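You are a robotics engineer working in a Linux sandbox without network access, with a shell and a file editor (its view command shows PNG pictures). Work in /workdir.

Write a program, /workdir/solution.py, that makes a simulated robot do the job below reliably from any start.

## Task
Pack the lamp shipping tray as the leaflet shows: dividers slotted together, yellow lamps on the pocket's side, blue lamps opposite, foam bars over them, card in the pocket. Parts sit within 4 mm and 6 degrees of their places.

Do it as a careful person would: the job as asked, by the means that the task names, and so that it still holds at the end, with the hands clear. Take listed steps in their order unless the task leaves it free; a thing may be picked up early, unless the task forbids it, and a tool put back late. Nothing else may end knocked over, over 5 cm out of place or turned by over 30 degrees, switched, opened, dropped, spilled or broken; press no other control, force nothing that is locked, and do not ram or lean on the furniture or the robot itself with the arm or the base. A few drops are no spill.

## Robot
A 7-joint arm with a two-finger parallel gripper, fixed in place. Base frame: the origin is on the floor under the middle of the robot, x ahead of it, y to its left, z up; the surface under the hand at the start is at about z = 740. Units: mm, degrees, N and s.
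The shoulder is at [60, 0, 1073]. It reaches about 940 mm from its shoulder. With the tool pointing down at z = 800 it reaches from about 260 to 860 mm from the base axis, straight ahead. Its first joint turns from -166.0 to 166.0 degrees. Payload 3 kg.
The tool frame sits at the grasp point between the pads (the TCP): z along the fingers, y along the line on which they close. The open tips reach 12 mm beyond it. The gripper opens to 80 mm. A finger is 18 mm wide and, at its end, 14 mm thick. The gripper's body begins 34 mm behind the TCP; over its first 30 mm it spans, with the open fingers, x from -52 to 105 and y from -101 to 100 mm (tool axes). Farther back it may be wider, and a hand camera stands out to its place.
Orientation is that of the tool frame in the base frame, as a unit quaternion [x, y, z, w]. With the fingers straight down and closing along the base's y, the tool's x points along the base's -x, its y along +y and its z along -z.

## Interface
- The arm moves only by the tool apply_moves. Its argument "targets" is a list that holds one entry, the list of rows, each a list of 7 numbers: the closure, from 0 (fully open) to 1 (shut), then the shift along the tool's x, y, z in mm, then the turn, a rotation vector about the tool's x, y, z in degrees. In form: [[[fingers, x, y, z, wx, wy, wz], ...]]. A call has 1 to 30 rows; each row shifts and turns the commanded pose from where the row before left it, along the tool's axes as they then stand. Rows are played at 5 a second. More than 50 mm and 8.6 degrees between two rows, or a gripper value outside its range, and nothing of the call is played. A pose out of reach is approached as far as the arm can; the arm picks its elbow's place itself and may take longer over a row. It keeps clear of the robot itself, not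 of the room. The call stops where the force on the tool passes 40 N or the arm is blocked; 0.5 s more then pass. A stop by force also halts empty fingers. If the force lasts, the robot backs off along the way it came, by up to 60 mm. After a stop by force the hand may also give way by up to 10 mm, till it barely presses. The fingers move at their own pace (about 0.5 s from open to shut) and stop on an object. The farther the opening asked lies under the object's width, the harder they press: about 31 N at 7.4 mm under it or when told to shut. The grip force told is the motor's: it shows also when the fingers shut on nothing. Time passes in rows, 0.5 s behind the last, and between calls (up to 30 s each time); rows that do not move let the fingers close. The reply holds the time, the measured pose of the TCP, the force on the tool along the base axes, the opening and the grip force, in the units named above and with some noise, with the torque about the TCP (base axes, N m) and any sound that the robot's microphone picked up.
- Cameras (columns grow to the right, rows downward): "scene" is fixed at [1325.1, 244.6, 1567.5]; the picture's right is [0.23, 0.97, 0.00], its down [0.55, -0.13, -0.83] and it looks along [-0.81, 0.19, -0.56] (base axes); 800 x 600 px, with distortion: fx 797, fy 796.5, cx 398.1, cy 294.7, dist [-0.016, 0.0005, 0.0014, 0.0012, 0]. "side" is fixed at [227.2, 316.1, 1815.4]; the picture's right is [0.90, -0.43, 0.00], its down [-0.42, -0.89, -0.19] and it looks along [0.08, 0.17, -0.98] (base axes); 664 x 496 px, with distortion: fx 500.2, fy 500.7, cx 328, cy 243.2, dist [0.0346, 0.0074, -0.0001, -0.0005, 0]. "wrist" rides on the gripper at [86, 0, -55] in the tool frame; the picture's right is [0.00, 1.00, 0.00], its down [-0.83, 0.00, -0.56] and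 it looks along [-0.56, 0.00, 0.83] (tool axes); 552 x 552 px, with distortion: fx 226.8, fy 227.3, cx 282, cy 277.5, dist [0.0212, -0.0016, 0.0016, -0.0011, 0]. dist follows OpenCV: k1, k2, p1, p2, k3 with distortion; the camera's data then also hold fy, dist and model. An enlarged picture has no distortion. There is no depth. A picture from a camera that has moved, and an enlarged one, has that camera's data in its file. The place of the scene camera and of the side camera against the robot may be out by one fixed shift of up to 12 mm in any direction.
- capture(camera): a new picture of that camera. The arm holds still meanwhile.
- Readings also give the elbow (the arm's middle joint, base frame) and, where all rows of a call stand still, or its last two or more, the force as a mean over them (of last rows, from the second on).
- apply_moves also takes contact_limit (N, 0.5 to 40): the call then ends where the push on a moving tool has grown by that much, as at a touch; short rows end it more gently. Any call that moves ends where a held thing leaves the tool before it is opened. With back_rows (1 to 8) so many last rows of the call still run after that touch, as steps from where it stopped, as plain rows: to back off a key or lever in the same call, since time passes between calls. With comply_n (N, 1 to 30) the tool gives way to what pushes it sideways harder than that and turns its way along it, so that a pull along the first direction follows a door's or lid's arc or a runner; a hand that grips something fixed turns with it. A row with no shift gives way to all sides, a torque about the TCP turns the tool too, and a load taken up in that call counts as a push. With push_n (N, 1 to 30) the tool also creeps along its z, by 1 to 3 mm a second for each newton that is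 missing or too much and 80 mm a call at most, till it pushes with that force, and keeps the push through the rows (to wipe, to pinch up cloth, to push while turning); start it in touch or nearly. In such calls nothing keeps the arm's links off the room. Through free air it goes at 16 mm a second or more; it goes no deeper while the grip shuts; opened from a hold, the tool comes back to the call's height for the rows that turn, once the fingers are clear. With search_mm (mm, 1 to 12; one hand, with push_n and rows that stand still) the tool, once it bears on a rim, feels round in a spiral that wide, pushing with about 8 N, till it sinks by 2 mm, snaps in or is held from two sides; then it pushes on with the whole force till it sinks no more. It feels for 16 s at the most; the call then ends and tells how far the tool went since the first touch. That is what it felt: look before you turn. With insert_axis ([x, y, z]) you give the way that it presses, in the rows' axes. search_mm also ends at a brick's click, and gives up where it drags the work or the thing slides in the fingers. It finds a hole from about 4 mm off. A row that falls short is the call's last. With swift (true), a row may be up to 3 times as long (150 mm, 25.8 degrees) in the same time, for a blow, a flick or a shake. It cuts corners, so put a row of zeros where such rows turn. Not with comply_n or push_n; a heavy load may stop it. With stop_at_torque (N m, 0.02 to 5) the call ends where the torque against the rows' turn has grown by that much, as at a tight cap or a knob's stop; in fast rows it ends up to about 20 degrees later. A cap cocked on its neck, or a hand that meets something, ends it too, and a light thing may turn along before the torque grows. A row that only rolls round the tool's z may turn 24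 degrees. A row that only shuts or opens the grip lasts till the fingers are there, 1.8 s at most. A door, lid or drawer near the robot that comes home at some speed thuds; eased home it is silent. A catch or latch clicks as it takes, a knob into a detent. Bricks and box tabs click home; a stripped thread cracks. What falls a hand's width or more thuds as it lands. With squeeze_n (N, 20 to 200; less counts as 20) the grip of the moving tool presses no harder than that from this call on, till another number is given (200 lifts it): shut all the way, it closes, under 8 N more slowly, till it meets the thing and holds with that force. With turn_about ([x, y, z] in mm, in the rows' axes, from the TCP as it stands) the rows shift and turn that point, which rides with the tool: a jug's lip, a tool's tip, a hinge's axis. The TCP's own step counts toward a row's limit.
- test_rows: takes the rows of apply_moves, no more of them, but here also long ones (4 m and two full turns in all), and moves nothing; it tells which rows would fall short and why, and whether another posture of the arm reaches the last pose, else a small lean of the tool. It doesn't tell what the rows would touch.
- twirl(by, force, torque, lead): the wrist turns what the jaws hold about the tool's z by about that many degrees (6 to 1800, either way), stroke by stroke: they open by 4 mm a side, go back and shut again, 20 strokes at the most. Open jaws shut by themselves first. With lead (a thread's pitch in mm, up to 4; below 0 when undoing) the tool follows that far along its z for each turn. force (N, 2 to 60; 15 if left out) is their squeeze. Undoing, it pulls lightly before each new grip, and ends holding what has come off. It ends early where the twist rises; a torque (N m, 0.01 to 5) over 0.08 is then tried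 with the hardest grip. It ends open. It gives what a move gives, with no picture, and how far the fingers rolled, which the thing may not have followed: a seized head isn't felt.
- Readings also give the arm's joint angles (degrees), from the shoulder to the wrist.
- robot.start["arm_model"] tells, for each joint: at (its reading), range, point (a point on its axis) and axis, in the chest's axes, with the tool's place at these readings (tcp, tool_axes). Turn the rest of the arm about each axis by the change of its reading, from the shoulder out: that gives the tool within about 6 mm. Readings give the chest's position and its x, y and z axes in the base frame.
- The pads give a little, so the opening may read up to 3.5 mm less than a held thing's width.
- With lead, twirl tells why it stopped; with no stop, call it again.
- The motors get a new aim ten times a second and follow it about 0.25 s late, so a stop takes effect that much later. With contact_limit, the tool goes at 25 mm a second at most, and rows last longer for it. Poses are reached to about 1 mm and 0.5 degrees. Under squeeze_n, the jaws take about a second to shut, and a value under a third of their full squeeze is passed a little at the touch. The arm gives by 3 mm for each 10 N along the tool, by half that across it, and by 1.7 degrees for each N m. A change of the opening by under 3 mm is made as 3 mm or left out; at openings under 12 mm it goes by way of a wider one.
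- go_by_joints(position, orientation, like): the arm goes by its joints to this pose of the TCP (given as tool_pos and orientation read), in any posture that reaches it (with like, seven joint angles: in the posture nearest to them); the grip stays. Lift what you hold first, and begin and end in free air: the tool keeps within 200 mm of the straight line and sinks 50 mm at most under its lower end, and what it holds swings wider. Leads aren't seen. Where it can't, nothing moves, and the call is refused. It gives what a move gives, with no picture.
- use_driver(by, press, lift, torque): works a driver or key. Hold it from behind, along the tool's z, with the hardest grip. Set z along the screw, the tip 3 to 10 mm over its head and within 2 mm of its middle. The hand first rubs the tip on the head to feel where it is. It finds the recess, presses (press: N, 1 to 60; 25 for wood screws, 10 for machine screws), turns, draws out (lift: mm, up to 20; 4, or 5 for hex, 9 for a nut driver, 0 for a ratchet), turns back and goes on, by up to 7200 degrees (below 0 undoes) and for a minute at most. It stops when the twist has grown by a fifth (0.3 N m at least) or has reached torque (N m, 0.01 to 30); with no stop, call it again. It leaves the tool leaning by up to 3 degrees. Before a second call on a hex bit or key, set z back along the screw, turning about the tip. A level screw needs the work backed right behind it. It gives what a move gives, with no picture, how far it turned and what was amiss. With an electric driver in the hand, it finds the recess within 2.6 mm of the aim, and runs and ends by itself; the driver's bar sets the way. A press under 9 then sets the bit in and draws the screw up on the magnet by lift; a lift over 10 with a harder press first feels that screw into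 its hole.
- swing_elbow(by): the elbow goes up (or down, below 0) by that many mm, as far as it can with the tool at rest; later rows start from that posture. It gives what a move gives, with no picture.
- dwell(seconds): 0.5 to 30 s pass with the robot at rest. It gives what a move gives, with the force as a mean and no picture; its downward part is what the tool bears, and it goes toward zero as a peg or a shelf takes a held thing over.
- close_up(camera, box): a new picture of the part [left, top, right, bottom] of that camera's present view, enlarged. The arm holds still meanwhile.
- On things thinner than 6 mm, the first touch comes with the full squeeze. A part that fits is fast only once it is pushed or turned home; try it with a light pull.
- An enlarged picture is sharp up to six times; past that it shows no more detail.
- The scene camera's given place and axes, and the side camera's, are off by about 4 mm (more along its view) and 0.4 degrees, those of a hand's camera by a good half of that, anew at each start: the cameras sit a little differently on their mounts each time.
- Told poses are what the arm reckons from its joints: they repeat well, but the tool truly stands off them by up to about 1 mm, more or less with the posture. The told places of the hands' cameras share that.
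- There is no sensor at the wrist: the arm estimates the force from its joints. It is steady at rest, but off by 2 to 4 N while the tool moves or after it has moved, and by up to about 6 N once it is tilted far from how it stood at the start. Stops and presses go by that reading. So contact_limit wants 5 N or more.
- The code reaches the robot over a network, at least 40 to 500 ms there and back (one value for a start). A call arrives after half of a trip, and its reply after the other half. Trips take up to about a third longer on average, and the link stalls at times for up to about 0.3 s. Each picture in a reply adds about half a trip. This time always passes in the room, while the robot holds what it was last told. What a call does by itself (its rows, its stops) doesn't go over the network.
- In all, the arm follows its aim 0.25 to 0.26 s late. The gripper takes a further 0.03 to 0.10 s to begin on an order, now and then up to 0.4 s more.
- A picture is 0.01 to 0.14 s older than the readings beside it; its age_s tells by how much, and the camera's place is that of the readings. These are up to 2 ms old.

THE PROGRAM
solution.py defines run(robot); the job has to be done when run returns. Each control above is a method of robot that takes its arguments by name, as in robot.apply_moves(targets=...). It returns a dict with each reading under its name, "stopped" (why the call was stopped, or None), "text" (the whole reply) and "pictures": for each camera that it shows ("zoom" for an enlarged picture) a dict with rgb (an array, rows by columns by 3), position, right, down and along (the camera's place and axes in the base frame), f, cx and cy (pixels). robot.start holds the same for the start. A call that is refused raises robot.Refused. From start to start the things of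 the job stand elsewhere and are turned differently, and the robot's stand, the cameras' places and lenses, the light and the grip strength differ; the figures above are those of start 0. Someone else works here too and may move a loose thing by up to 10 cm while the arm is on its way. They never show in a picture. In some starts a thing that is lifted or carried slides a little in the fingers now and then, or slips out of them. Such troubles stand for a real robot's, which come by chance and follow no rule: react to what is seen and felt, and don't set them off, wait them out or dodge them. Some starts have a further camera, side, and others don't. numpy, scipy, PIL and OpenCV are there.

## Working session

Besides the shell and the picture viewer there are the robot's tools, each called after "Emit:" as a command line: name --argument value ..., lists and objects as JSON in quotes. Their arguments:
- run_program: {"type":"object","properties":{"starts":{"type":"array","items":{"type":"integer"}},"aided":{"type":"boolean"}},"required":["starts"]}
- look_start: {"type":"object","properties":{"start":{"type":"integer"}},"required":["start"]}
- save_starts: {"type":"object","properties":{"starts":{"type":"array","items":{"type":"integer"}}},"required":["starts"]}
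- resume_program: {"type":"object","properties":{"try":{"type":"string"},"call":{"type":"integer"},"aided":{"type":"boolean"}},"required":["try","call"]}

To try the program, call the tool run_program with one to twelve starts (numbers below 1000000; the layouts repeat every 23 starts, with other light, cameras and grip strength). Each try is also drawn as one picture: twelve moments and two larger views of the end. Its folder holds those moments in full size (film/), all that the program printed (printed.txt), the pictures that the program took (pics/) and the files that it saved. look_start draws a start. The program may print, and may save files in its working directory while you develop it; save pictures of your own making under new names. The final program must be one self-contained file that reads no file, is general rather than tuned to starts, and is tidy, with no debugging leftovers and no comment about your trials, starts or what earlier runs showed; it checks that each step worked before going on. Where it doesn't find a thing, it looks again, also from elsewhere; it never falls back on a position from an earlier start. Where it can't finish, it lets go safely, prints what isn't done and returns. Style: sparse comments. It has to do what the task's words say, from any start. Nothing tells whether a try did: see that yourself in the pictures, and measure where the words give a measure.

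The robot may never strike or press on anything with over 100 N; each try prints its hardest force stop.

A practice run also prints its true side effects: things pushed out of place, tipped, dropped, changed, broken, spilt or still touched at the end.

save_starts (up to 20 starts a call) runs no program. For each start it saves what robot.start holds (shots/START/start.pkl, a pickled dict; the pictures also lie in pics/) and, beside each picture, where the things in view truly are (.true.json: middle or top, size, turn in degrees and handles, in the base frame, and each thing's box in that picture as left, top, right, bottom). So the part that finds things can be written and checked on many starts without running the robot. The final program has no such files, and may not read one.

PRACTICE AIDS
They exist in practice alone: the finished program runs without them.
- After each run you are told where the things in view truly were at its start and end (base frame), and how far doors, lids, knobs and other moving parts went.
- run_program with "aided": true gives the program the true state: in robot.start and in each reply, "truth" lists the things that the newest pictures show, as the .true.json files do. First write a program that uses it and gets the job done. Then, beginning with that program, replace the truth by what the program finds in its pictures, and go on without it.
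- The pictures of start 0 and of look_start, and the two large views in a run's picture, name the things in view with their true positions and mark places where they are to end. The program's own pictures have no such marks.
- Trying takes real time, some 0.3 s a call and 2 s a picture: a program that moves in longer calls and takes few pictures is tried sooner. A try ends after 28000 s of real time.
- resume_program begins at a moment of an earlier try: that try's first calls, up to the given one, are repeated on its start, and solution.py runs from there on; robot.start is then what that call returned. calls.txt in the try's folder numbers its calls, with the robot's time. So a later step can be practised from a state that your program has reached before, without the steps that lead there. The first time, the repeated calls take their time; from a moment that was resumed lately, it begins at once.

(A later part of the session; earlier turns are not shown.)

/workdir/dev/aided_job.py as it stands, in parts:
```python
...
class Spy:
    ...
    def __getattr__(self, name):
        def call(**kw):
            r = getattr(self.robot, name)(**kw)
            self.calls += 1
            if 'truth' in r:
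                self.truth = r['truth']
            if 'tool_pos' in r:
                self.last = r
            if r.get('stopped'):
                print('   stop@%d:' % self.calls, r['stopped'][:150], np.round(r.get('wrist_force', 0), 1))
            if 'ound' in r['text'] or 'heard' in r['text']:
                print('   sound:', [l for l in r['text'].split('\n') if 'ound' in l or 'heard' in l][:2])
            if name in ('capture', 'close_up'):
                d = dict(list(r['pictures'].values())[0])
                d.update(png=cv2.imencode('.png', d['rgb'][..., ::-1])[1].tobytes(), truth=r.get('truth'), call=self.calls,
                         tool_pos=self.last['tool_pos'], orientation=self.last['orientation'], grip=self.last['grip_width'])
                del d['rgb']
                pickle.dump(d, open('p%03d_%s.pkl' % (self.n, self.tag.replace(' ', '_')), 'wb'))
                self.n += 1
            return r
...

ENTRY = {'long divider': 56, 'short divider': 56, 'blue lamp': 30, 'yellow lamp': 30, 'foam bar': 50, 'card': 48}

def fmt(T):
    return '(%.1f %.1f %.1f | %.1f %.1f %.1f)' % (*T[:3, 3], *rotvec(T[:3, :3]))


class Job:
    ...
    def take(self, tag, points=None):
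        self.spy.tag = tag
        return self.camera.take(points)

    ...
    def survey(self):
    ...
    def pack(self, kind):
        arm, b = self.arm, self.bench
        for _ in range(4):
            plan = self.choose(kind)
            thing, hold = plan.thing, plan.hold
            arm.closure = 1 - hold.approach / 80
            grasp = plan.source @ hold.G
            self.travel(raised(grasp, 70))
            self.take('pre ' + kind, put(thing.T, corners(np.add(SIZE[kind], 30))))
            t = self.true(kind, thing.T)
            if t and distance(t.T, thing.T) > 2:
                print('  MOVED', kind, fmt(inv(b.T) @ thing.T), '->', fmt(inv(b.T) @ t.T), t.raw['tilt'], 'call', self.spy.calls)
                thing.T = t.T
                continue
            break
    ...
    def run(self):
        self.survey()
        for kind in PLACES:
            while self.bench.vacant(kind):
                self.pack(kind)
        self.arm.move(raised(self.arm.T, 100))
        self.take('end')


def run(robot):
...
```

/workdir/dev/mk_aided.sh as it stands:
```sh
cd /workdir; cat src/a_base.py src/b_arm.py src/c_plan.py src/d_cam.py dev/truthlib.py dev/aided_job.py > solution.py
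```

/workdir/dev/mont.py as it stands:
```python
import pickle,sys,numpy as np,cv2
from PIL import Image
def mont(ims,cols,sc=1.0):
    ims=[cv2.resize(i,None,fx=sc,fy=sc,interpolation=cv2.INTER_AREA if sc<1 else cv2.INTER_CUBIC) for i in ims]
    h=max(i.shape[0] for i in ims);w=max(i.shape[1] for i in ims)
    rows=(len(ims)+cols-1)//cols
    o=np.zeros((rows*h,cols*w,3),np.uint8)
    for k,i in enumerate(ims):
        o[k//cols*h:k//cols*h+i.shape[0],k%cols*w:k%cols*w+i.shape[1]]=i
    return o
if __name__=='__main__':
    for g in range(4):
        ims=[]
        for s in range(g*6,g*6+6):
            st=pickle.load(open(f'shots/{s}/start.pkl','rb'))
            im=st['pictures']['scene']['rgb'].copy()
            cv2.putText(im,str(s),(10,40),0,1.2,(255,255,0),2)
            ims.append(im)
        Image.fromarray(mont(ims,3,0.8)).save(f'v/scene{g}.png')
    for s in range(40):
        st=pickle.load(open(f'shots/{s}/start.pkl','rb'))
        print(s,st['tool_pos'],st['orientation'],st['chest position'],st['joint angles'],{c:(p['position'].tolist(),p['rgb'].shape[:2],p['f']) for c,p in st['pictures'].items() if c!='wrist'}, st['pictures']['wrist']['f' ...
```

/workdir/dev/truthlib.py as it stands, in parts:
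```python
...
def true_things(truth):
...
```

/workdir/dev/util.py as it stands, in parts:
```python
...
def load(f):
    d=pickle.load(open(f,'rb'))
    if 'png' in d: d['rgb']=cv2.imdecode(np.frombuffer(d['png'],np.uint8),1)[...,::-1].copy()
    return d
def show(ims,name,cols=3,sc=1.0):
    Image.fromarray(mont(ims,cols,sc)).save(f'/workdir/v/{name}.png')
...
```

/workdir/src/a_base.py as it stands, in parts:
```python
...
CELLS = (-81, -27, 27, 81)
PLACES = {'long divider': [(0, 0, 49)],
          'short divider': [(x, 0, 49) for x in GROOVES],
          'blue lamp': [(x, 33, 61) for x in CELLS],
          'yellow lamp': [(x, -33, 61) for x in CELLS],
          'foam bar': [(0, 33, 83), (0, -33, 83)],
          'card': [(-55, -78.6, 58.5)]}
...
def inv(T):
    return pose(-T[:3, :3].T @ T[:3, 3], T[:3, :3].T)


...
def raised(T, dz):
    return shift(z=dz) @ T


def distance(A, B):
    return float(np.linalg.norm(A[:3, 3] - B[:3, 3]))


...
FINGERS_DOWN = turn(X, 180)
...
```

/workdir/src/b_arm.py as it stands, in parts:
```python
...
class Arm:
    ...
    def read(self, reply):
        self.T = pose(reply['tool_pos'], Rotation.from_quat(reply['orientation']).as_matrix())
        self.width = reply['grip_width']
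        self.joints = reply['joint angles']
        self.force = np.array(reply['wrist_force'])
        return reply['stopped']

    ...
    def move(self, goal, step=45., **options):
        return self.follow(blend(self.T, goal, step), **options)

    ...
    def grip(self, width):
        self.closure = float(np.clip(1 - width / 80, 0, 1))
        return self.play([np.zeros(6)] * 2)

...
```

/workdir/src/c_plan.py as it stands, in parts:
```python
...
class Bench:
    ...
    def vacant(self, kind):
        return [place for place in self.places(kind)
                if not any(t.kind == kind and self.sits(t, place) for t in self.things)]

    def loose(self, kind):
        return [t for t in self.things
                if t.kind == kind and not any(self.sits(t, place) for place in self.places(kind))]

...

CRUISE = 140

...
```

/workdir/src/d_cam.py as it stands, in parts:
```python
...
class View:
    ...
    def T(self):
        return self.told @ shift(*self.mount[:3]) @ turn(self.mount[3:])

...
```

Emit:
run_program --starts '[0]' --aided true

```text
start 0: the program ran to its end; ended at 163 s after 113 calls; force stops 0; side effects: none; picture: runs/007_start0/film.png
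truly, at the start (base frame, mm): long divider middle [669.0, 552.0, 765.0], turned 88.0 degrees; short divider middle [532.0, 570.0, 771.0], turned 90.0 degrees; short divider middle [565.0, 570.0, 771.0], turned 90.0 degrees; short divider middle [598.0, 570.0, 771.0], turned 90.0 degrees; green batch card middle [499.0, 570.0, 783.0], turned 90.0 degrees; yellow stick lamp middle [148.0, 733.0, 797.0], turned -103.0 degrees; yellow stick lamp middle [-9.0, 763.0, 797.0], turned -6.0 degrees; yellow stick lamp middle [129.0, 386.0, 797.0], turned 116.0 degrees; yellow stick lamp middle [81.0, 758.0, 797.0], turned 162.0 degrees; pink foam bar middle [291.0, 392.0, 749.0], turned 175.0 degrees; blue stick lamp middle [-35.0, 566.0, 797.0], turned 39.0 degrees; blue stick lamp middle [-19.0, 675.0, 797.0], turned 0.0 degrees; blue stick lamp middle [52.0, 601.0, 805.0], turned 0.0 degrees; blue stick lamp middle [-34.0, 439.0, 797.0], turned -53.0 degrees; pink foam bar middle [341.0, 483.0, 749.0], turned -1.0 degrees; yellow lead middle [-115.0, 518.0, 743.0]
truly, at the end (base frame, mm): long divider middle [321.0, 620.0, 799.0], turned 180.0 degrees; short divider middle [375.0, 620.0, 799.0], turned 90.0 degrees; short divider middle [267.0, 620.0, 799.0], turned 90.0 degrees; short divider middle [321.0, 620.0, 799.0], turned 90.0 degrees; green batch card middle [499.0, 570.0, 783.0], turned 90.0 degrees; yellow stick lamp middle [148.0, 733.0, 797.0], turned -103.0 degrees; yellow stick lamp middle [-9.0, 763.0, 797.0], turned -6.0 degrees; yellow stick lamp middle [129.0, 386.0, 797.0], turned 116.0 degrees; yellow stick lamp middle [81.0, 758.0, 797.0], turned 162.0 degrees; pink foam bar middle [291.0, 392.0, 749.0], turned 175.0 degrees; blue stick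 lamp middle [-35.0, 566.0, 797.0], turned 39.0 degrees; blue stick lamp middle [-19.0, 675.0, 797.0], turned 0.0 degrees; blue stick lamp middle [52.0, 601.0, 805.0], turned -1.0 degrees; blue stick lamp middle [-34.0, 439.0, 797.0], turned -53.0 degrees; pink foam bar middle [341.0, 483.0, 749.0], turned -1.0 degrees; yellow plug middle [-90.0, 617.0, 746.0], turned 0.0 degrees
long divider packs cost 24 G (40.0 0.0 22.0 | -0.0 12.0 0.0) from [349. -68.] call 25
  width 3.4 j [ 33  64   9  62   2  46 -53]
  in hand err [ 1.7 -0.1 -2.3] tilt 2 yaw 180 w 3.4
   stop@39: stopped in row 15: the force on the tool changed by as much as was asked; the commanded pose now lies on the row's line, as far along as the tool got [ 0.3 -1.4  3.7]
  down: aim -6 touched True at (0.6 -0.5 9.3 | 0.0 0.2 0.3) F [ 0.3 -1.4  3.7]
  rests [ 0.  0. 10.] tilt 0 yaw -180 [774.0, 824.0]
short divider packs cost 34 G (30.0 0.0 22.0 | -0.0 0.0 0.0) from [245. -50.] call 45
  width 3.4 j [ 44  55   4  76  -5  50 -41]
  in hand err [ 0.4  0.  -0.2] tilt 0 yaw 90 w 3.4
   stop@59: stopped in row 14: the force on the tool changed by as much as was asked; the commanded pose now lies on the row's line, as far along as the tool got [-0.7  0.2  2.6]
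  down: aim -6 touched True at (0.1 0.5 9.8 | 0.0 0.0 0.0) F [-0.7  0.2  2.6]
  rests [ 0.  0. 10.] tilt 0 yaw 90 [774.0, 824.0]
short divider packs cost 21 G (30.0 0.0 22.0 | -0.0 0.0 0.0) from [278. -50.] call 65
  width 3.4 j [ 42  60   5  67  -6  54 -43]
  in hand err [-0.5 -0.   0.7] tilt 0 yaw 90 w 3.4
   stop@79: stopped in row 14: the force on the tool changed by as much as was asked; the commanded pose now lies on the row's line, as far along as the tool got [-0.2 -2.6  1.2]
  down: aim -6 touched True at (-0.5 0.4 9.4 | -0.3 -0.2 0.2) F [-0.2 -2.6  1.2]
  rests [ 0.  0. 10.] tilt 0 yaw 90 [774.0, 824.0]
short divider packs cost 33 G (44.0 0.0 22.0 | -0.0 12.0 0.0) from [212. -50.] call 85
  width 3.4 j [ 37  47  11  96   1  30 -46]
  in hand err [ 0.6 -0.3 -0.1] tilt 0 yaw 90 w 3.4
   stop@99: stopped in row 15: the force on the tool changed by as much as was asked; the commanded pose now lies on the row's line, as far along as the tool got [-1.6 -0.1  3.5]
  down: aim -6 touched True at (-0.0 0.7 10.0 | 0.0 0.0 0.0) F [-1.6 -0.1  3.5]
  rests [ 1.  0. 10.] tilt 0 yaw 90 [774.0, 824.0]
blue lamp packs cost 0 G (0.0 0.0 38.0 | -0.0 0.0 0.0) from [-268.  -19.] call 105
  width 31.2 j [ 75  29  16 116 -13  37   9]
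   stop@113: stopped in row 4: the held thing left the tool; the commanded pose is now the measured one [-0.8 -1.2  2.3]
TROUBLE stopped on the way
```

```bash
cd /workdir; cat runs/007_start0/printed.txt
```

```text
long divider packs cost 24 G (40.0 0.0 22.0 | -0.0 12.0 0.0) from [349. -68.] call 25
  width 3.4 j [ 33  64   9  62   2  46 -53]
  in hand err [ 1.7 -0.1 -2.3] tilt 2 yaw 180 w 3.4
   stop@39: stopped in row 15: the force on the tool changed by as much as was asked; the commanded pose now lies on the row's line, as far along as the tool got [ 0.3 -1.4  3.7]
  down: aim -6 touched True at (0.6 -0.5 9.3 | 0.0 0.2 0.3) F [ 0.3 -1.4  3.7]
  rests [ 0.  0. 10.] tilt 0 yaw -180 [774.0, 824.0]
short divider packs cost 34 G (30.0 0.0 22.0 | -0.0 0.0 0.0) from [245. -50.] call 45
  width 3.4 j [ 44  55   4  76  -5  50 -41]
  in hand err [ 0.4  0.  -0.2] tilt 0 yaw 90 w 3.4
   stop@59: stopped in row 14: the force on the tool changed by as much as was asked; the commanded pose now lies on the row's line, as far along as the tool got [-0.7  0.2  2.6]
  down: aim -6 touched True at (0.1 0.5 9.8 | 0.0 0.0 0.0) F [-0.7  0.2  2.6]
  rests [ 0.  0. 10.] tilt 0 yaw 90 [774.0, 824.0]
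short divider packs cost 21 G (30.0 0.0 22.0 | -0.0 0.0 0.0) from [278. -50.] call 65
  width 3.4 j [ 42  60   5  67  -6  54 -43]
  in hand err [-0.5 -0.   0.7] tilt 0 yaw 90 w 3.4
   stop@79: stopped in row 14: the force on the tool changed by as much as was asked; the commanded pose now lies on the row's line, as far along as the tool got [-0.2 -2.6  1.2]
  down: aim -6 touched True at (-0.5 0.4 9.4 | -0.3 -0.2 0.2) F [-0.2 -2.6  1.2]
  rests [ 0.  0. 10.] tilt 0 yaw 90 [774.0, 824.0]
short divider packs cost 33 G (44.0 0.0 22.0 | -0.0 12.0 0.0) from [212. -50.] call 85
  width 3.4 j [ 37  47  11  96   1  30 -46]
  in hand err [ 0.6 -0.3 -0.1] tilt 0 yaw 90 w 3.4
   stop@99: stopped in row 15: the force on the tool changed by as much as was asked; the commanded pose now lies on the row's line, as far along as the tool got [-1.6 -0.1  3.5]
  down: aim -6 touched True at (-0.0 0.7 10.0 | 0.0 0.0 0.0) F [-1.6 -0.1  3.5]
  rests [ 1.  0. 10.] tilt 0 yaw 90 [774.0, 824.0]
blue lamp packs cost 0 G (0.0 0.0 38.0 | -0.0 0.0 0.0) from [-268.  -19.] call 105
  width 31.2 j [ 75  29  16 116 -13  37   9]
   stop@113: stopped in row 4: the held thing left the tool; the commanded pose is now the measured one [-0.8 -1.2  2.3]
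TROUBLE stopped on the way
```

View /workdir/runs/007_start0/film.png

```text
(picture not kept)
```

```bash
cd /workdir; tail -12 runs/007_start0/calls.txt; ls runs/007_start0 runs/007_start0/film | head -70
```

```text
102 149.2 s apply_moves
103 149.4 s close_up
104 152.8 s apply_moves
105 153.0 s close_up
106 154.2 s apply_moves
107 156.2 s apply_moves
108 157.1 s apply_moves
109 158.0 s apply_moves
110 158.8 s apply_moves
111 160.1 s apply_moves
112 161.4 s apply_moves
113 162.8 s apply_moves
runs/007_start0:
calls.txt
film
film.png
p000_wide.pkl
p001_wide.pkl
p002_wide.pkl
p003_wide.pkl
p004_wide.pkl
p005_wide.pkl
p006_cal.pkl
p007_cal.pkl
p008_cal.pkl
p009_cal.pkl
p010_cal.pkl
p011_pre_long_divider.pkl
p012_hand_long_divider.pkl
p013_post_long_divider.pkl
p014_pre_short_divider.pkl
p015_hand_short_divider.pkl
p016_post_short_divider.pkl
p017_pre_short_divider.pkl
p018_hand_short_divider.pkl
p019_post_short_divider.pkl
p020_pre_short_divider.pkl
p021_hand_short_divider.pkl
p022_post_short_divider.pkl
p023_pre_blue_lamp.pkl
pics
printed.txt
solution.py

runs/007_start0/film:
00_0s.png
01_12s.png
02_24s.png
03_38s.png
04_52s.png
05_69s.png
06_89s.png
07_102s.png
08_118s.png
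09_132s.png
10_148s.png
11_163s.png
```

```bash
cd /workdir/dev; python3 - <<'E'
from util import *
import glob
fs=sorted(glob.glob('/workdir/runs/007_start0/p0*.pkl'))
show([load(fs[i])['rgb'] for i in (11,12,13,14,15,16,22,23,7)],'a',3,0.9)
E
```

```text
(no output)
```

View /workdir/v/a.png

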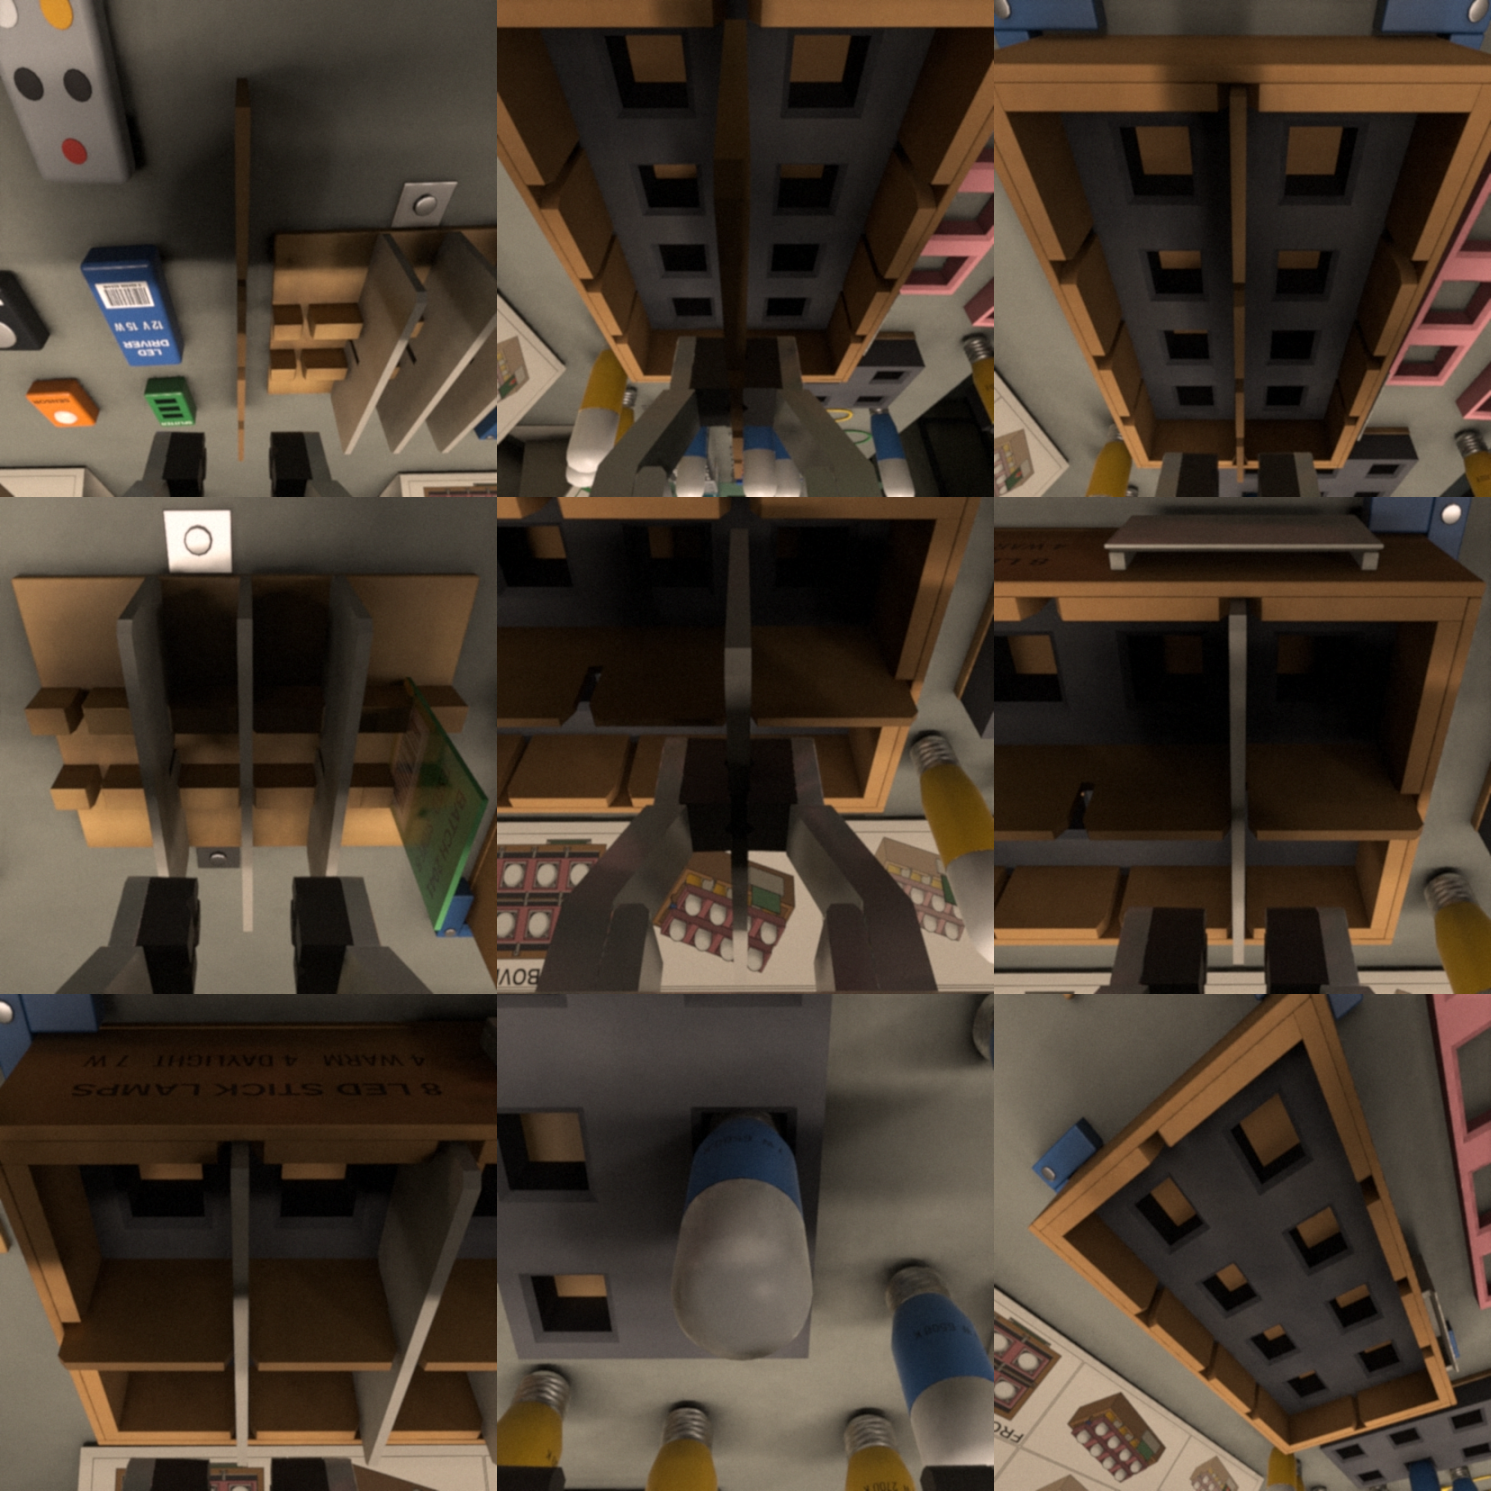

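```bash
cd /workdir; python3 - <<'E'
s=open('src/a_base.py').read()
s=s.replace("(0, 0, 49)","(0, 0, 59)").replace("(x, 0, 49)","(x, 0, 59)").replace("33, 61)","33, 65)").replace("33, 83)","33, 93)")
open('src/a_base.py','w').write(s)
s=open('src/c_plan.py').read()
s=s.replace("CRUISE = 140","CRUISE = 145")
open('src/c_plan.py','w').write(s)
s=open('dev/aided_job.py').read()
s=s.replace('''            while self.bench.vacant(kind):
                self.pack(kind)
''','''            for _ in range(10):
                if not self.bench.vacant(kind) or not self.bench.loose(kind):
                    break
                try:
                    self.pack(kind)
                except Trouble as e:
                    print('TROUBLE', e, 'call', self.spy.calls, 'tool', fmt(inv(self.bench.T) @ self.arm.T @ FINGERS_DOWN), 'w', self.arm.width)
                    if 'no plan' in str(e):
                        break
                    self.arm.grip(60)
                    self.arm.move(raised(self.arm.T, max(10, 1040 - self.arm.T[2, 3])))
                    self.take('lost')
                    self.spy.tag = 'scene'
                    self.spy.capture(camera='scene')
                    for t in true_things(self.spy.truth):
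                        if not any(o.kind == t.kind and distance(o.T, t.T) < 3 for o in self.bench.things):
                            print('  now', t.kind, fmt(inv(self.bench.T) @ t.T), t.raw['tilt'])
                            if t.kind == self.thing.kind:
                                self.thing.T = t.T
                                if t.raw['tilt'] > 8:
                                    self.bench.things.remove(self.thing)
''')
s=s.replace("            thing, hold = plan.thing, plan.hold\n","            thing, hold = plan.thing, plan.hold\n            self.thing = thing\n")
s=s.replace("""                print('   stop@%d:' % self.calls, r['stopped'][:150], np.round(r.get('wrist_force', 0), 1))""","""                if 'as was asked' not in r['stopped']:
                    print('   stop@%d:' % self.calls, r['stopped'][:60], np.round(r.get('wrist_force', 0), 1))""")
s=s.replace("'long divider': 56, 'short divider': 56, 'blue lamp': 30, 'yellow lamp': 30, 'foam bar': 50","'long divider': 42, 'short divider': 56, 'blue lamp': 34, 'yellow lamp': 34, 'foam bar': 44")
s=s.replace("        self.take('end')\n","        self.take('end')\n        print('END', [k for k in PLACES if self.bench.vacant(k)])\n")
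s=s.replace("        self.survey()\n","        self.survey()\n        self.bench.things = [t for t in self.bench.things if t.raw['tilt'] < 5]\n")
open('dev/aided_job.py','w').write(s)
E
sh dev/mk_aided.sh
```

```text
(no output)
```

Emit:
run_program --starts '[0,2]' --aided true

```text
start 0: the program ran to its end; ended at 568 s after 414 calls; force stops 0; side effects: none; picture: runs/008_start0/film.png
truly, at the start (base frame, mm): long divider middle [669.0, 552.0, 765.0], turned 88.0 degrees; short divider middle [532.0, 570.0, 771.0], turned 90.0 degrees; short divider middle [565.0, 570.0, 771.0], turned 90.0 degrees; short divider middle [598.0, 570.0, 771.0], turned 90.0 degrees; green batch card middle [499.0, 570.0, 783.0], turned 90.0 degrees; yellow stick lamp middle [148.0, 733.0, 797.0], turned -103.0 degrees; yellow stick lamp middle [-9.0, 763.0, 797.0], turned -6.0 degrees; yellow stick lamp middle [129.0, 386.0, 797.0], turned 116.0 degrees; yellow stick lamp middle [81.0, 758.0, 797.0], turned 162.0 degrees; pink foam bar middle [291.0, 392.0, 749.0], turned 175.0 degrees; blue stick lamp middle [-35.0, 566.0, 797.0], turned 39.0 degrees; blue stick lamp middle [-19.0, 675.0, 797.0], turned 0.0 degrees; blue stick lamp middle [52.0, 601.0, 805.0], turned 0.0 degrees; blue stick lamp middle [-34.0, 439.0, 797.0], turned -53.0 degrees; pink foam bar middle [341.0, 483.0, 749.0], turned -1.0 degrees; yellow lead middle [-115.0, 518.0, 743.0]
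truly, at the end (base frame, mm): long divider middle [320.0, 620.0, 799.0], turned -180.0 degrees; short divider middle [374.0, 621.0, 799.0], turned 90.0 degrees; short divider middle [267.0, 620.0, 799.0], turned 90.0 degrees; short divider middle [321.0, 621.0, 799.0], turned 90.0 degrees; green batch card middle [266.0, 542.0, 802.0], turned -180.0 degrees; yellow stick lamp middle [240.0, 588.0, 803.0], turned -105.0 degrees; yellow stick lamp middle [401.0, 587.0, 803.0], turned 0.0 degrees; yellow stick lamp middle [347.0, 587.0, 803.0], turned 119.0 degrees; yellow stick lamp middle [294.0, 588.0, 803.0], turned 165.0 degrees; pink foam bar middle [302.0, 390.0, 749.0], turned 175.0 degrees; blue stick lamp middle [347.0, 653.0, 803.0], turned 46.0 degrees; blue stick lamp middle [402.0, 653.0, 803.0], turned 15.0 degrees; blue stick lamp middle [239.0, 653.0, 803.0], turned 0.0 degrees; blue stick lamp middle [293.0, 653.0, 803.0], turned -60.0 degrees; pink foam bar middle [341.0, 483.0, 749.0], turned -1.0 degrees; lamp shipping tray middle [320.0, 616.0, 775.0], turned 0.0 degrees
0.0 0.0 0.0) from [ -29. -228.] call 257
  width 27.0 j [ 55  24   8 146 -18  10 -96]
TROUBLE missed call 262 tool (-83.0 -223.5 95.3 | 0.2 0.1 -5.2) w 61.1
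foam bar packs cost 45 G (-54.0 0.0 6.0 | -0.0 0.0 0.0) from [ -29. -228.] call 268
  width 27.6 j [ 54  24   8 146 -20  10 -94]
TROUBLE missed call 276 tool (-82.7 -223.7 95.0 | 0.3 -0.5 -4.9) w 61.1
foam bar packs cost 45 G (-54.0 0.0 6.0 | -0.0 0.0 0.0) from [ -29. -228.] call 282
  width 27.0 j [ 54  24   8 146 -21  10 -93]
TROUBLE missed call 290 tool (-82.8 -223.9 95.3 | -0.0 -0.3 -4.9) w 61.1
  now foam bar (-25.0 -228.0 9.0 | 0.0 0.0 175.0) 0
foam bar packs cost 44 G (-54.0 0.0 6.0 | -0.0 0.0 0.0) from [ -25. -228.] call 296
  width 27.3 j [ 52  25   9 146 -22  11 -93]
TROUBLE missed call 304 tool (-77.9 -224.3 94.8 | -0.1 -0.2 -5.0) w 61.1
foam bar packs cost 44 G (-54.0 0.0 6.0 | -0.0 0.0 0.0) from [ -25. -228.] call 310
  width 27.0 j [ 51  25  10 146 -22  11 -93]
TROUBLE missed call 318 tool (-78.9 -223.5 95.1 | -0.1 0.1 -5.0) w 61.1
foam bar packs cost 43 G (-54.0 0.0 6.0 | -0.0 0.0 0.0) from [ -25. -228.] call 324
  width 27.3 j [ 50  25  11 146 -25  11 -91]
TROUBLE missed call 332 tool (-79.2 -223.9 95.3 | -0.0 -0.1 -4.8) w 61.1
foam bar packs cost 44 G (-54.0 0.0 6.0 | -0.0 0.0 0.0) from [ -25. -228.] call 338
  width 27.3 j [ 48  25  12 145 -27  11 -89]
TROUBLE missed call 346 tool (-78.7 -223.9 95.1 | -0.1 -0.2 -5.3) w 61.1
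  MOVED foam bar (-25.0 -228.0 9.0 | 0.0 0.0 175.0) -> (-23.0 -229.0 9.0 | 0.0 0.0 175.0) 0 call 352
foam bar packs cost 47 G (-54.0 0.0 6.0 | -0.0 0.0 0.0) from [ -23. -229.] call 354
  width 27.3 j [ 47  25  12 145 -29  11 -88]
TROUBLE missed call 360 tool (-75.4 -224.7 95.0 | 0.1 -0.3 -5.0) w 61.1
foam bar packs cost 47 G (-54.0 0.0 6.0 | -0.0 0.0 0.0) from [ -23. -229.] call 366
  width 27.0 j [ 45  26  14 145 -32  12 -86]
TROUBLE missed call 374 tool (-76.4 -225.0 95.0 | -0.5 -0.3 -5.4) w 61.1
  now foam bar (-20.0 -229.0 9.0 | 0.0 0.0 175.0) 0
foam bar packs cost 48 G (-54.0 0.0 6.0 | -0.0 0.0 0.0) from [ -20. -229.] call 380
  width 27.3 j [ 45  25  14 145 -31  12 -87]
TROUBLE missed call 388 tool (-73.6 -225.2 95.0 | -0.1 -0.5 -4.9) w 61.1
card packs cost 51 G (19.0 0.0 34.5 | -0.0 24.0 0.0) from [179. -50.] call 394
  width 1.6 j [ 31  44  20 103   9  18 -54]
  in hand err [0.8 0.  0.5] tilt 0 yaw -180 w 1.6
  down: aim 18 touched False at (0.1 0.8 18.6 | 0.1 0.2 0.3) F [-1.4 -1.2  0.6]
  rests [1.  0.6 3.5] tilt 0 yaw -180 [765.0, 840.0]
END ['foam bar']

start 2: the program ran to its end; ended at 640 s after 418 calls; force stops 4, the hardest at 40 N; side effects: none; picture: runs/008_start2/film.png
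truly, at the start (base frame, mm): long divider middle [632.0, 236.0, 765.0], turned 42.0 degrees; short divider middle [496.0, 310.0, 771.0], turned 45.0 degrees; short divider middle [520.0, 286.0, 771.0], turned 45.0 degrees; short divider middle [543.0, 263.0, 771.0], turned 45.0 degrees; green batch card middle [473.0, 333.0, 783.0], turned 45.0 degrees; yellow stick lamp middle [138.0, 537.0, 805.0], turned -45.0 degrees; yellow stick lamp middle [-10.0, 585.0, 797.0], turned 142.0 degrees; yellow stick lamp middle [226.0, 624.0, 805.0], turned -45.0 degrees; yellow stick lamp middle [24.0, 523.0, 797.0], turned -13.0 degrees; pink foam bar middle [163.0, 409.0, 749.0], turned -46.0 degrees; blue stick lamp middle [175.0, 488.0, 797.0], turned 83.0 degrees; blue stick lamp middle [283.0, 817.0, 797.0], turned -99.0 degrees; blue stick lamp middle [365.0, 702.0, 797.0], turned -51.0 degrees; blue stick lamp middle [96.0, 716.0, 797.0], turned 176.0 degrees; pink foam bar middle [312.0, 370.0, 749.0], turned -42.0 degrees; yellow lead middle [2.0, 731.0, 743.0]
truly, at the end (base frame, mm): long divider middle [381.0, 496.0, 799.0], turned 135.0 degrees; short divider middle [419.0, 457.0, 799.0], turned 45.0 degrees; short divider middle [343.0, 534.0, 799.0], turned 45.0 degrees; short divider middle [381.0, 496.0, 799.0], turned 45.0 degrees; green batch card middle [288.0, 479.0, 802.0], turned 135.0 degrees; yellow stick lamp middle [301.0, 529.0, 803.0], turned -45.0 degrees; yellow stick lamp middle [416.0, 415.0, 803.0], turned 165.0 degrees; yellow stick lamp middle [377.0, 453.0, 803.0], turned -45.0 degrees; yellow stick lamp middle [340.0, 491.0, 803.0], turned -15.0 degrees; pink foam bar middle [197.0, 346.0, 749.0], turned -38.0 degrees; blue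 stick lamp middle [386.0, 538.0, 803.0], turned 90.0 degrees; blue stick lamp middle [463.0, 462.0, 803.0], turned 0.0 degrees; blue stick lamp middle [424.0, 500.0, 803.0], turned -45.0 degrees; blue stick lamp middle [347.0, 576.0, 803.0], turned 180.0 degrees; pink foam bar middle [312.0, 370.0, 749.0], turned -42.0 degrees; lamp shipping tray middle [379.0, 493.0, 775.0], turned -45.0 degrees
  11 -71]
TROUBLE missed call 278 tool (-94.0 -214.4 103.5 | -0.9 0.1 -0.6) w 61.0
  now foam bar (-16.9 -233.1 9.0 | 0.0 0.0 8.0) 0
foam bar packs cost 73 G (54.0 0.0 6.0 | -0.0 12.0 0.0) from [ -17. -233.] call 284
  width 26.3 j [  97   24  -30  151   79   24 -151]
TROUBLE missed call 291 tool (35.9 -226.6 95.0 | -1.1 12.2 8.0) w 61.4
  MOVED foam bar (-16.9 -233.1 9.0 | 0.0 0.0 8.0) -> (-19.0 -233.8 9.0 | 0.0 0.0 8.0) 0 call 297
foam bar packs cost 75 G (54.0 0.0 6.0 | -0.0 12.0 0.0) from [ -19. -234.] call 299
  width 26.3 j [ 103   25  -35  151   81   26 -152]
TROUBLE missed call 307 tool (34.7 -226.3 95.9 | -0.9 12.0 8.0) w 61.4
foam bar packs cost 75 G (54.0 0.0 6.0 | -0.0 12.0 0.0) from [ -19. -234.] call 313
  width 26.3 j [ 105   26  -38  151   82   28 -152]
TROUBLE missed call 321 tool (34.8 -226.6 94.4 | -0.8 12.0 8.2) w 61.4
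  MOVED foam bar (-19.0 -233.8 9.0 | 0.0 0.0 8.0) -> (-21.1 -234.6 9.0 | 0.0 0.0 8.0) 0 call 327
foam bar packs cost 78 G (54.0 0.0 6.0 | -0.0 12.0 0.0) from [ -21. -235.] call 329
  width 26.3 j [ 112   28  -43  151   84   30 -152]
TROUBLE missed call 337 tool (32.0 -227.4 94.6 | -1.0 11.9 8.3) w 61.4
  MOVED foam bar (-21.1 -234.6 9.0 | 0.0 0.0 8.0) -> (-23.2 -235.3 9.0 | 0.0 0.0 8.0) 0 call 343
foam bar packs cost 82 G (54.0 0.0 6.0 | -0.0 12.0 0.0) from [ -23. -235.] call 345
  width 26.6 j [ 113   28  -44  151   85   31 -153]
TROUBLE missed call 352 tool (30.0 -228.1 95.0 | -0.8 12.4 7.9) w 61.4
foam bar packs cost 82 G (54.0 0.0 6.0 | -0.0 12.0 0.0) from [ -23. -235.] call 358
  width 26.3 j [ 113   28  -44  151   85   31 -153]
TROUBLE missed call 363 tool (30.1 -228.2 94.9 | -0.6 12.0 8.2) w 61.4
foam bar packs cost 82 G (54.0 0.0 6.0 | -0.0 12.0 0.0) from [ -23. -235.] call 369
  width 26.3 j [ 112   28  -44  151   85   31 -153]
TROUBLE missed call 377 tool (29.6 -227.3 95.1 | -0.8 12.2 8.4) w 61.4
  MOVED foam bar (-23.2 -235.3 9.0 | 0.0 0.0 8.0) -> (-25.4 -236.0 9.0 | 0.0 0.0 8.0) 0 call 383
foam bar packs cost 85 G (0.0 0.0 6.0 | -0.0 -12.0 0.0) from [ -25. -236.] call 385
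  width 26.3 j [ 94  21 -23 155 -19  11 -52]
TROUBLE missed call 393 tool (-24.5 -236.0 95.5 | 0.6 -12.2 7.7) w 61.4
card packs cost 55 G (19.0 0.0 34.5 | -0.0 12.0 0.0) from [179. -50.] call 399
  width 1.5 j [ 64  22 -20 139  42  11 -40]
  in hand err [-0.7 -0.5  0.9] tilt 0 yaw 180 w 1.5
  down: aim 14 touched False at (0.3 0.2 14.4 | -0.3 -0.0 0.1) F [-0.1  1.4 -0.2]
  rests [-0.1  1.   3.5] tilt 3 yaw 180 [765.0, 840.0]
END ['foam bar']
```

```bash
cd /workdir; sed -n 16,62p runs/008_start0/printed.txt | cut -c1-150; echo ======; head -85 runs/008_start2/printed.txt | cut -c1-150
```

```text
short divider packs cost 33 G (44.0 0.0 22.0 | -0.0 12.0 0.0) from [212. -50.] call 86
  width 3.4 j [ 42  46   6  95   8  30 -51]
  in hand err [ 0.3 -0.4  0.5] tilt 0 yaw 90 w 3.4
  down: aim -6 touched True at (-0.7 -0.1 1.0 | -0.5 -0.0 -0.1) F [-2.4 -1.3  3.6]
  rests [0. 2. 0.] tilt 0 yaw 90 [774.0, 824.0]
blue lamp packs cost 10 G (0.0 0.0 38.0 | -0.0 0.0 0.0) from [-268.  -19.] call 106
  width 31.2 j [ 81  28  10 116  -8  36   6]
  in hand err [-0.3  0.1 -7.8] tilt 0 yaw 0 w 30.9
  down: aim -6 touched False at (-0.6 0.5 -2.0 | -0.0 0.0 0.0) F [-0.9 -1.8  6.4]
  rests [ 0.  0. -2.] tilt 0 yaw 0 [746.0, 860.0]
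blue lamp packs cost 10 G (0.0 0.0 38.0 | -0.0 0.0 0.0) from [-355.  -54.] call 125
  width 31.2 j [ 89  26  10 122  -8  33  21]
  in hand err [-0.3 -0.4 -0.3] tilt 0 yaw 45 w 31.2
  down: aim -4 touched False at (0.2 0.0 -1.8 | -0.0 -0.0 0.1) F [-1.9 -1.   4.5]
  rests [ 0.  0. -2.] tilt 0 yaw 46 [746.0, 860.0]
blue lamp packs cost 11 G (0.0 0.0 38.0 | -0.0 0.0 0.0) from [-339.   55.] call 145
  width 30.7 j [ 87  40  11  96 -10  44 -17]
  in hand err [ 0.4 -0.3  0. ] tilt 0 yaw 15 w 30.4
  down: aim -4 touched False at (0.5 -0.6 -2.2 | 0.1 -0.1 -0.3) F [-1.6 -0.6  4.5]
  rests [ 1. -1. -2.] tilt 0 yaw 15 [746.0, 860.0]
blue lamp packs cost 10 G (0.0 0.0 38.0 | -0.0 0.0 0.0) from [-354. -181.] call 164
  width 30.7 j [ 80  12  20 147 -10  22 -33]
  in hand err [ 0.2 -0.5  0.6] tilt 0 yaw -60 w 30.7
  down: aim -4 touched True at (-0.3 -0.1 -2.0 | -0.0 0.1 0.1) F [ 0.8 -2.2  2.5]
  rests [ 0.  0. -2.] tilt 0 yaw -60 [746.0, 860.0]
yellow lamp packs cost 10 G (0.0 0.0 38.0 | -0.0 0.0 0.0) from [-172.  113.] call 182
  width 30.7 j [ 75  51  11  77 -10  53 -49]
  in hand err [0.7 0.3 0.2] tilt 0 yaw -105 w 30.7
  down: aim -4 touched True at (-0.3 0.0 -1.8 | 0.2 0.1 -0.4) F [-0.3 -1.1  1.4]
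  rests [ 0.  1. -2.] tilt 0 yaw -105 [746.0, 860.0]
yellow lamp packs cost 10 G (0.0 0.0 38.0 | -0.0 0.0 0.0) from [-239.  138.] call 202
  width 30.7 j [ 81  55  11  69 -11  57 -39]
  in hand err [0.5 0.  0.1] tilt 0 yaw 165 w 30.7
  down: aim -4 touched False at (-0.0 0.5 -2.4 | -0.1 -0.3 -0.0) F [-2.3 -3.5  6.4]
  rests [ 1.  1. -2.] tilt 0 yaw 165 [746.0, 860.0]
yellow lamp packs cost 10 G (0.0 0.0 38.0 | -0.0 0.0 0.0) from [-191. -234.] call 222
  width 30.7 j [ 60   5  19 158  -4  18 -48]
  in hand err [-0.2 -0.2 -0.1] tilt 1 yaw 120 w 30.7
  down: aim -4 touched True at (-0.2 -0.1 -1.9 | 0.1 0.0 -0.1) F [-1.7 -1.5  2.2]
  rests [ 0.  0. -2.] tilt 0 yaw 119 [746.0, 860.0]
yellow lamp packs cost 10 G (0.0 0.0 38.0 | -0.0 0.0 0.0) from [-329.  143.] call 237
  width 31.2 j [ 88  58  12  65 -12  58 -29]
  in hand err [0.4 0.2 0.6] tilt 0 yaw 0 w 31.2
  down: aim -4 touched False at (0.1 0.1 -2.1 | -0.0 -0.0 -0.1) F [-2.2 -1.1  4.6]
  rests [ 0.  0. -2.] tilt 0 yaw 0 [746.0, 860.0]
foam bar packs cost 46 G (-54.0 0.0 6.0 | -0.0 0.0 0.0) from [ -29. -228.] call 257
  width 27.0 j [ 55  24   8 146 -18  10 -96]
======
long divider packs cost 5 G (0.0 0.0 22.0 | -0.0 0.0 0.0) from [360.  -6.] call 25
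  width 3.7 j [ 17  37   6 110  -6  33 -16]
  in hand err [-0.1 -0.7 -6.3] tilt 0 yaw 180 w 3.3
  down: aim -6 touched True at (0.5 0.6 0.1 | -0.1 -0.0 0.2) F [0.6 0.5 0.8]
  rests [0.1 0.2 0. ] tilt 0 yaw 180 [774.0, 824.0]
short divider packs cost 35 G (-30.0 0.0 22.0 | -0.0 0.0 0.0) from [245. -50.] call 43
  width 3.3 j [ 24  31   8 122  -9  28  -6]
  in hand err [0.2 0.1 0.4] tilt 0 yaw 90 w 3.3
  down: aim -6 touched True at (0.2 -0.5 -0.6 | -0.1 -0.1 0.0) F [-0.2  0.5 -0.1]
  rests [-0.3  0.9  0. ] tilt 0 yaw 90 [774.0, 824.0]
short divider packs cost 21 G (30.0 0.0 22.0 | -0.0 0.0 0.0) from [278. -50.] call 63
  width 3.3 j [ 17  26   9 132  -9  23 -11]
  in hand err [-0.6 -0.1  0. ] tilt 0 yaw 90 w 3.3
  down: aim -6 touched True at (-0.5 -0.7 -0.2 | 0.0 0.0 0.0) F [ 0.  -0.6  0.7]
  rests [-1.3  0.2  0. ] tilt 0 yaw 90 [774.0, 824.0]
short divider packs cost 46 G (44.0 0.0 22.0 | -0.0 0.0 0.0) from [212. -50.] call 78
  width 3.3 j [ 21  23  12 138 -13  20  -1]
  in hand err [-0.1  0.4  0. ] tilt 0 yaw 90 w 3.3
  down: aim -6 touched True at (-0.4 -0.7 -0.1 | 0.0 0.0 0.0) F [-0.9  0.   0.5]
  rests [-0.9  0.9  0. ] tilt 0 yaw 90 [774.0, 824.0]
blue lamp packs cost 10 G (0.0 0.0 38.0 | -0.0 0.0 0.0) from [-358.  -46.] call 98
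  width 31.1 j [ 69  49  23  84 -23  52  58]
  in hand err [ 0.7  0.3 -0.2] tilt 0 yaw -135 w 31.1
  down: aim -4 touched False at (-0.1 -0.4 -1.8 | -0.1 0.0 -0.2) F [0.2 0.2 3.4]
  rests [-0.2  0.4 -2. ] tilt 0 yaw -135 [746.0, 860.0]
blue lamp packs cost 10 G (0.0 0.0 38.0 | -0.0 0.0 0.0) from [-158.  135.] call 118
  width 31.1 j [ 55  58  19  65 -18  59  35]
  in hand err [-0.4  0.3  0. ] tilt 0 yaw -1 w 31.1
  down: aim -4 touched False at (-0.5 0.1 -2.0 | 0.1 -0.1 0.1) F [ 0. -1.  5.]
  rests [-0.7  0.4 -2. ] tilt 0 yaw 0 [746.0, 860.0]
blue lamp packs cost 11 G (0.0 0.0 38.0 | -0.0 0.0 0.0) from [-141. -151.] call 137
  width 31.1 j [ 45  20  30 136 -21  28   9]
  in hand err [-0.7 -0.  -0.4] tilt 0 yaw 135 w 31.1
  down: aim -4 touched True at (-0.3 -0.4 -2.2 | 0.2 0.3 0.1) F [-0.4  1.4  0.1]
  rests [-0.5  0.4 -2. ] tilt 0 yaw 135 [746.0, 860.0]
blue lamp packs cost 45 G (0.0 0.0 36.5 | -0.0 -22.0 0.0) from [-298.  158.] call 158
  width 30.7 j [  70   66    9   57  -17   37 -162]
  in hand err [-0.2  0.2  0.5] tilt 1 yaw 45 w 30.7
  down: aim -4 touched True at (-0.6 0.4 -2.3 | 0.0 0.1 -0.3) F [ 0.3 -0.3  2. ]
  rests [-0.3  1.1 -2. ] tilt 0 yaw 45 [746.0, 860.0]
yellow lamp packs cost 11 G (0.0 0.0 38.0 | -0.0 0.0 0.0) from [-202. -143.] call 179
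  width 30.7 j [ 97  22 -15 129  11  31  59]
  in hand err [ 0.1 -0.7  0.6] tilt 0 yaw -1 w 30.7
  down: aim -4 touched False at (0.1 -0.0 -2.1 | -0.2 0.1 0.1) F [-0.2  0.9  2.9]
  rests [-0.2 -0.  -2. ] tilt 0 yaw 0 [746.0, 860.0]
yellow lamp packs cost 10 G (0.0 0.0 38.0 | -0.0 0.0 0.0) from [-201.  -19.] call 199
  width 30.7 j [ 91  36 -17 105  15  42  51]
  in hand err [ 0.3 -1.   0.3] tilt 1 yaw 0 w 30.7
  down: aim -4 touched True at (-0.3 -0.6 -1.8 | -0.1 0.0 -0.0) F [-0.1  0.7  0.3]
  rests [-0.7 -0.  -2. ] tilt 0 yaw 0 [746.0, 860.0]
yellow lamp packs cost 12 G (0.0 0.0 38.0 | -0.0 0.0 0.0) from [-341. -213.] call 216
  width 30.7 j [103  28  -6 119   5  33  27]
  in hand err [-0.8 -0.2 -0.1] tilt 0 yaw -151 w 30.7
  down: aim -4 touched True at (-0.1 0.2 -1.9 | -0.1 0.0 0.2) F [-0.2  0.1 -0.2]
  rests [-0.3  0.7 -2. ] tilt 0 yaw -150 [746.0, 860.0]
yellow lamp packs cost 10 G (0.0 0.0 38.0 | -0.0 0.0 0.0) from [-273. -233.] call 236
  width 30.7 j [102  20  -7 132   6  28  -2]
  in hand err [0.5 0.8 0.5] tilt 0 yaw 30 w 30.7
  down: aim -4 touched True at (0.1 -0.3 -2.2 | -0.1 -0.1 -0.3) F [-0.9  0.5  0.6]
  rests [ 0.2  0.7 -2. ] tilt 0 yaw 30 [746.0, 860.0]
foam bar packs cost 21 G (0.0 0.0 6.0 | -0.0 0.0 0.0) from [ -94. -215.] call 256
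  width 26.3 j [ 85  23  -6 149  16   8 -70]
TROUBLE missed call 264 tool (-94.4 -216.1 95.4 | 0.1 0.0 -0.8) w 61.4
foam bar packs cost 20 G (0.0 0.0 6.0 | -0.0 0.0 0.0) from [ -94. -215.] call 270
   stop@272: stopped in row 7: the force on the tool passed its limit at  [-0.4 -0.6  3.2]
  touched on the way down 11.536897329871666
   stop@273: stopped in row 1: the force on the tool passed its limit at  [-1.3 -1.3  5.1]
   stop@274: stopped in row 1: the force on the tool passed its limit at  [0.8 1.2 5. ]
   stop@275: stopped in row 1: the force on the tool passed its limit at  [-1.5  0.   5.7]
  width 2.2 j [ 86  22  -7 149  16  11 -71]
TROUBLE missed call 278 tool (-94.0 -214.4 103.5 | -0.9 0.1 -0.6) w 61.0
  now foam bar (-16.9 -233.1 9.0 | 0.0 0.0 8.0) 0
foam bar packs cost 73 G (54.0 0.0 6.0 | -0.0 12.0 0.0) from [ -17. -233.] call 284
  width 26.3 j [  97   24  -30  151   79   24 -151]
TROUBLE missed call 291 tool (35.9 -226.6 95.0 | -1.1 12.2 8.0) w 61.4
  MOVED foam bar (-16.9 -233.1 9.0 | 0.0 0.0 8.0) -> (-19.0 -233.8 9.0 | 0.0 0.0 8.0) 0 call 297
foam bar packs cost 75 G (54.0 0.0 6.0 | -0.0 12.0 0.0) from [ -19. -234.] call 299
  width 26.3 j [ 103   25  -35  151   81   26 -152]
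TROUBLE missed call 307 tool (34.7 -226.3 95.9 | -0.9 12.0 8.0) w 61.4
foam bar packs cost 75 G (54.0 0.0 6.0 | -0.0 12.0 0.0) from [ -19. -234.] call 313
  width 26.3 j [ 105   26  -38  151   82   28 -152]
TROUBLE missed call 321 tool (34.8 -226.6 94.4 | -0.8 12.0 8.2) w 61.4
  MOVED foam bar (-19.0 -233.8 9.0 | 0.0 0.0 8.0) -> (-21.1 -234.6 9.0 | 0.0 0.0 8.0) 0 call 327
foam bar packs cost 78 G (54.0 0.0 6.0 | -0.0 12.0 0.0) from [ -21. -235.] call 329
  width 26.3 j [ 112   28  -43  151   84   30 -152]
```

```bash
cd /workdir/dev; python3 - <<'E'
from util import *
import glob
fs=sorted(glob.glob('/workdir/runs/008_start2/p0*.pkl'))
ims=[]
for f in fs:
    d=load(f)
    if 250<d['call']<286:
        print(f[-25:],d['call'],[(t['centre'],t['yaw']) for t in d['truth'] if 'bar' in t['name']]); ims.append(cv2.resize(d['rgb'],(552,552)))
show(ims,'a',4,0.65)
E
sed -n 254,282p /workdir/runs/008_start2/calls.txt | tr '\n' ';'
```

```text
p046_post_yellow_lamp.pkl 254 [([163.0, 409.0, 749.0], -46.0), ([312.0, 370.0, 749.0], -42.0)]
rt2/p047_pre_foam_bar.pkl 256 [([163.0, 409.0, 749.0], -46.0), ([312.0, 370.0, 749.0], -42.0)]
/008_start2/p048_lost.pkl 267 [([162.0, 409.0, 749.0], -47.0), ([312.0, 370.0, 749.0], -42.0)]
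008_start2/p049_scene.pkl 268 [([162.0, 409.0, 749.0], -47.0), ([312.0, 370.0, 749.0], -42.0)]
rt2/p050_pre_foam_bar.pkl 270 [([162.0, 409.0, 749.0], -47.0), ([312.0, 370.0, 749.0], -42.0)]
/008_start2/p051_lost.pkl 281 [([205.0, 342.0, 749.0], -37.0), ([312.0, 370.0, 749.0], -42.0)]
008_start2/p052_scene.pkl 282 [([205.0, 342.0, 749.0], -37.0), ([312.0, 370.0, 749.0], -42.0)]
rt2/p053_pre_foam_bar.pkl 284 [([205.0, 342.0, 749.0], -37.0), ([312.0, 370.0, 749.0], -42.0)]
254 406.5 s close_up;255 410.3 s apply_moves;256 410.6 s close_up;257 411.7 s apply_moves;258 414.0 s apply_moves;259 415.0 s apply_moves;260 415.9 s apply_moves;261 416.9 s apply_moves;262 418.9 s apply_moves;263 420.2 s apply_moves;264 421.4 s apply_moves;265 422.5 s apply_moves;266 424.5 s apply_moves;267 424.7 s capture;268 425.1 s capture;269 428.5 s apply_moves;270 428.8 s close_up;271 430.9 s apply_moves;272 432.9 s apply_moves;273 434.0 s apply_moves;274 435.2 s apply_moves;275 436.3 s apply_moves;276 438.6 s apply_moves;277 440.2 s apply_moves;278 441.3 s apply_moves;279 442.5 s apply_moves;280 444.4 s apply_moves;281 444.6 s capture;282 445.0 s capture;
```

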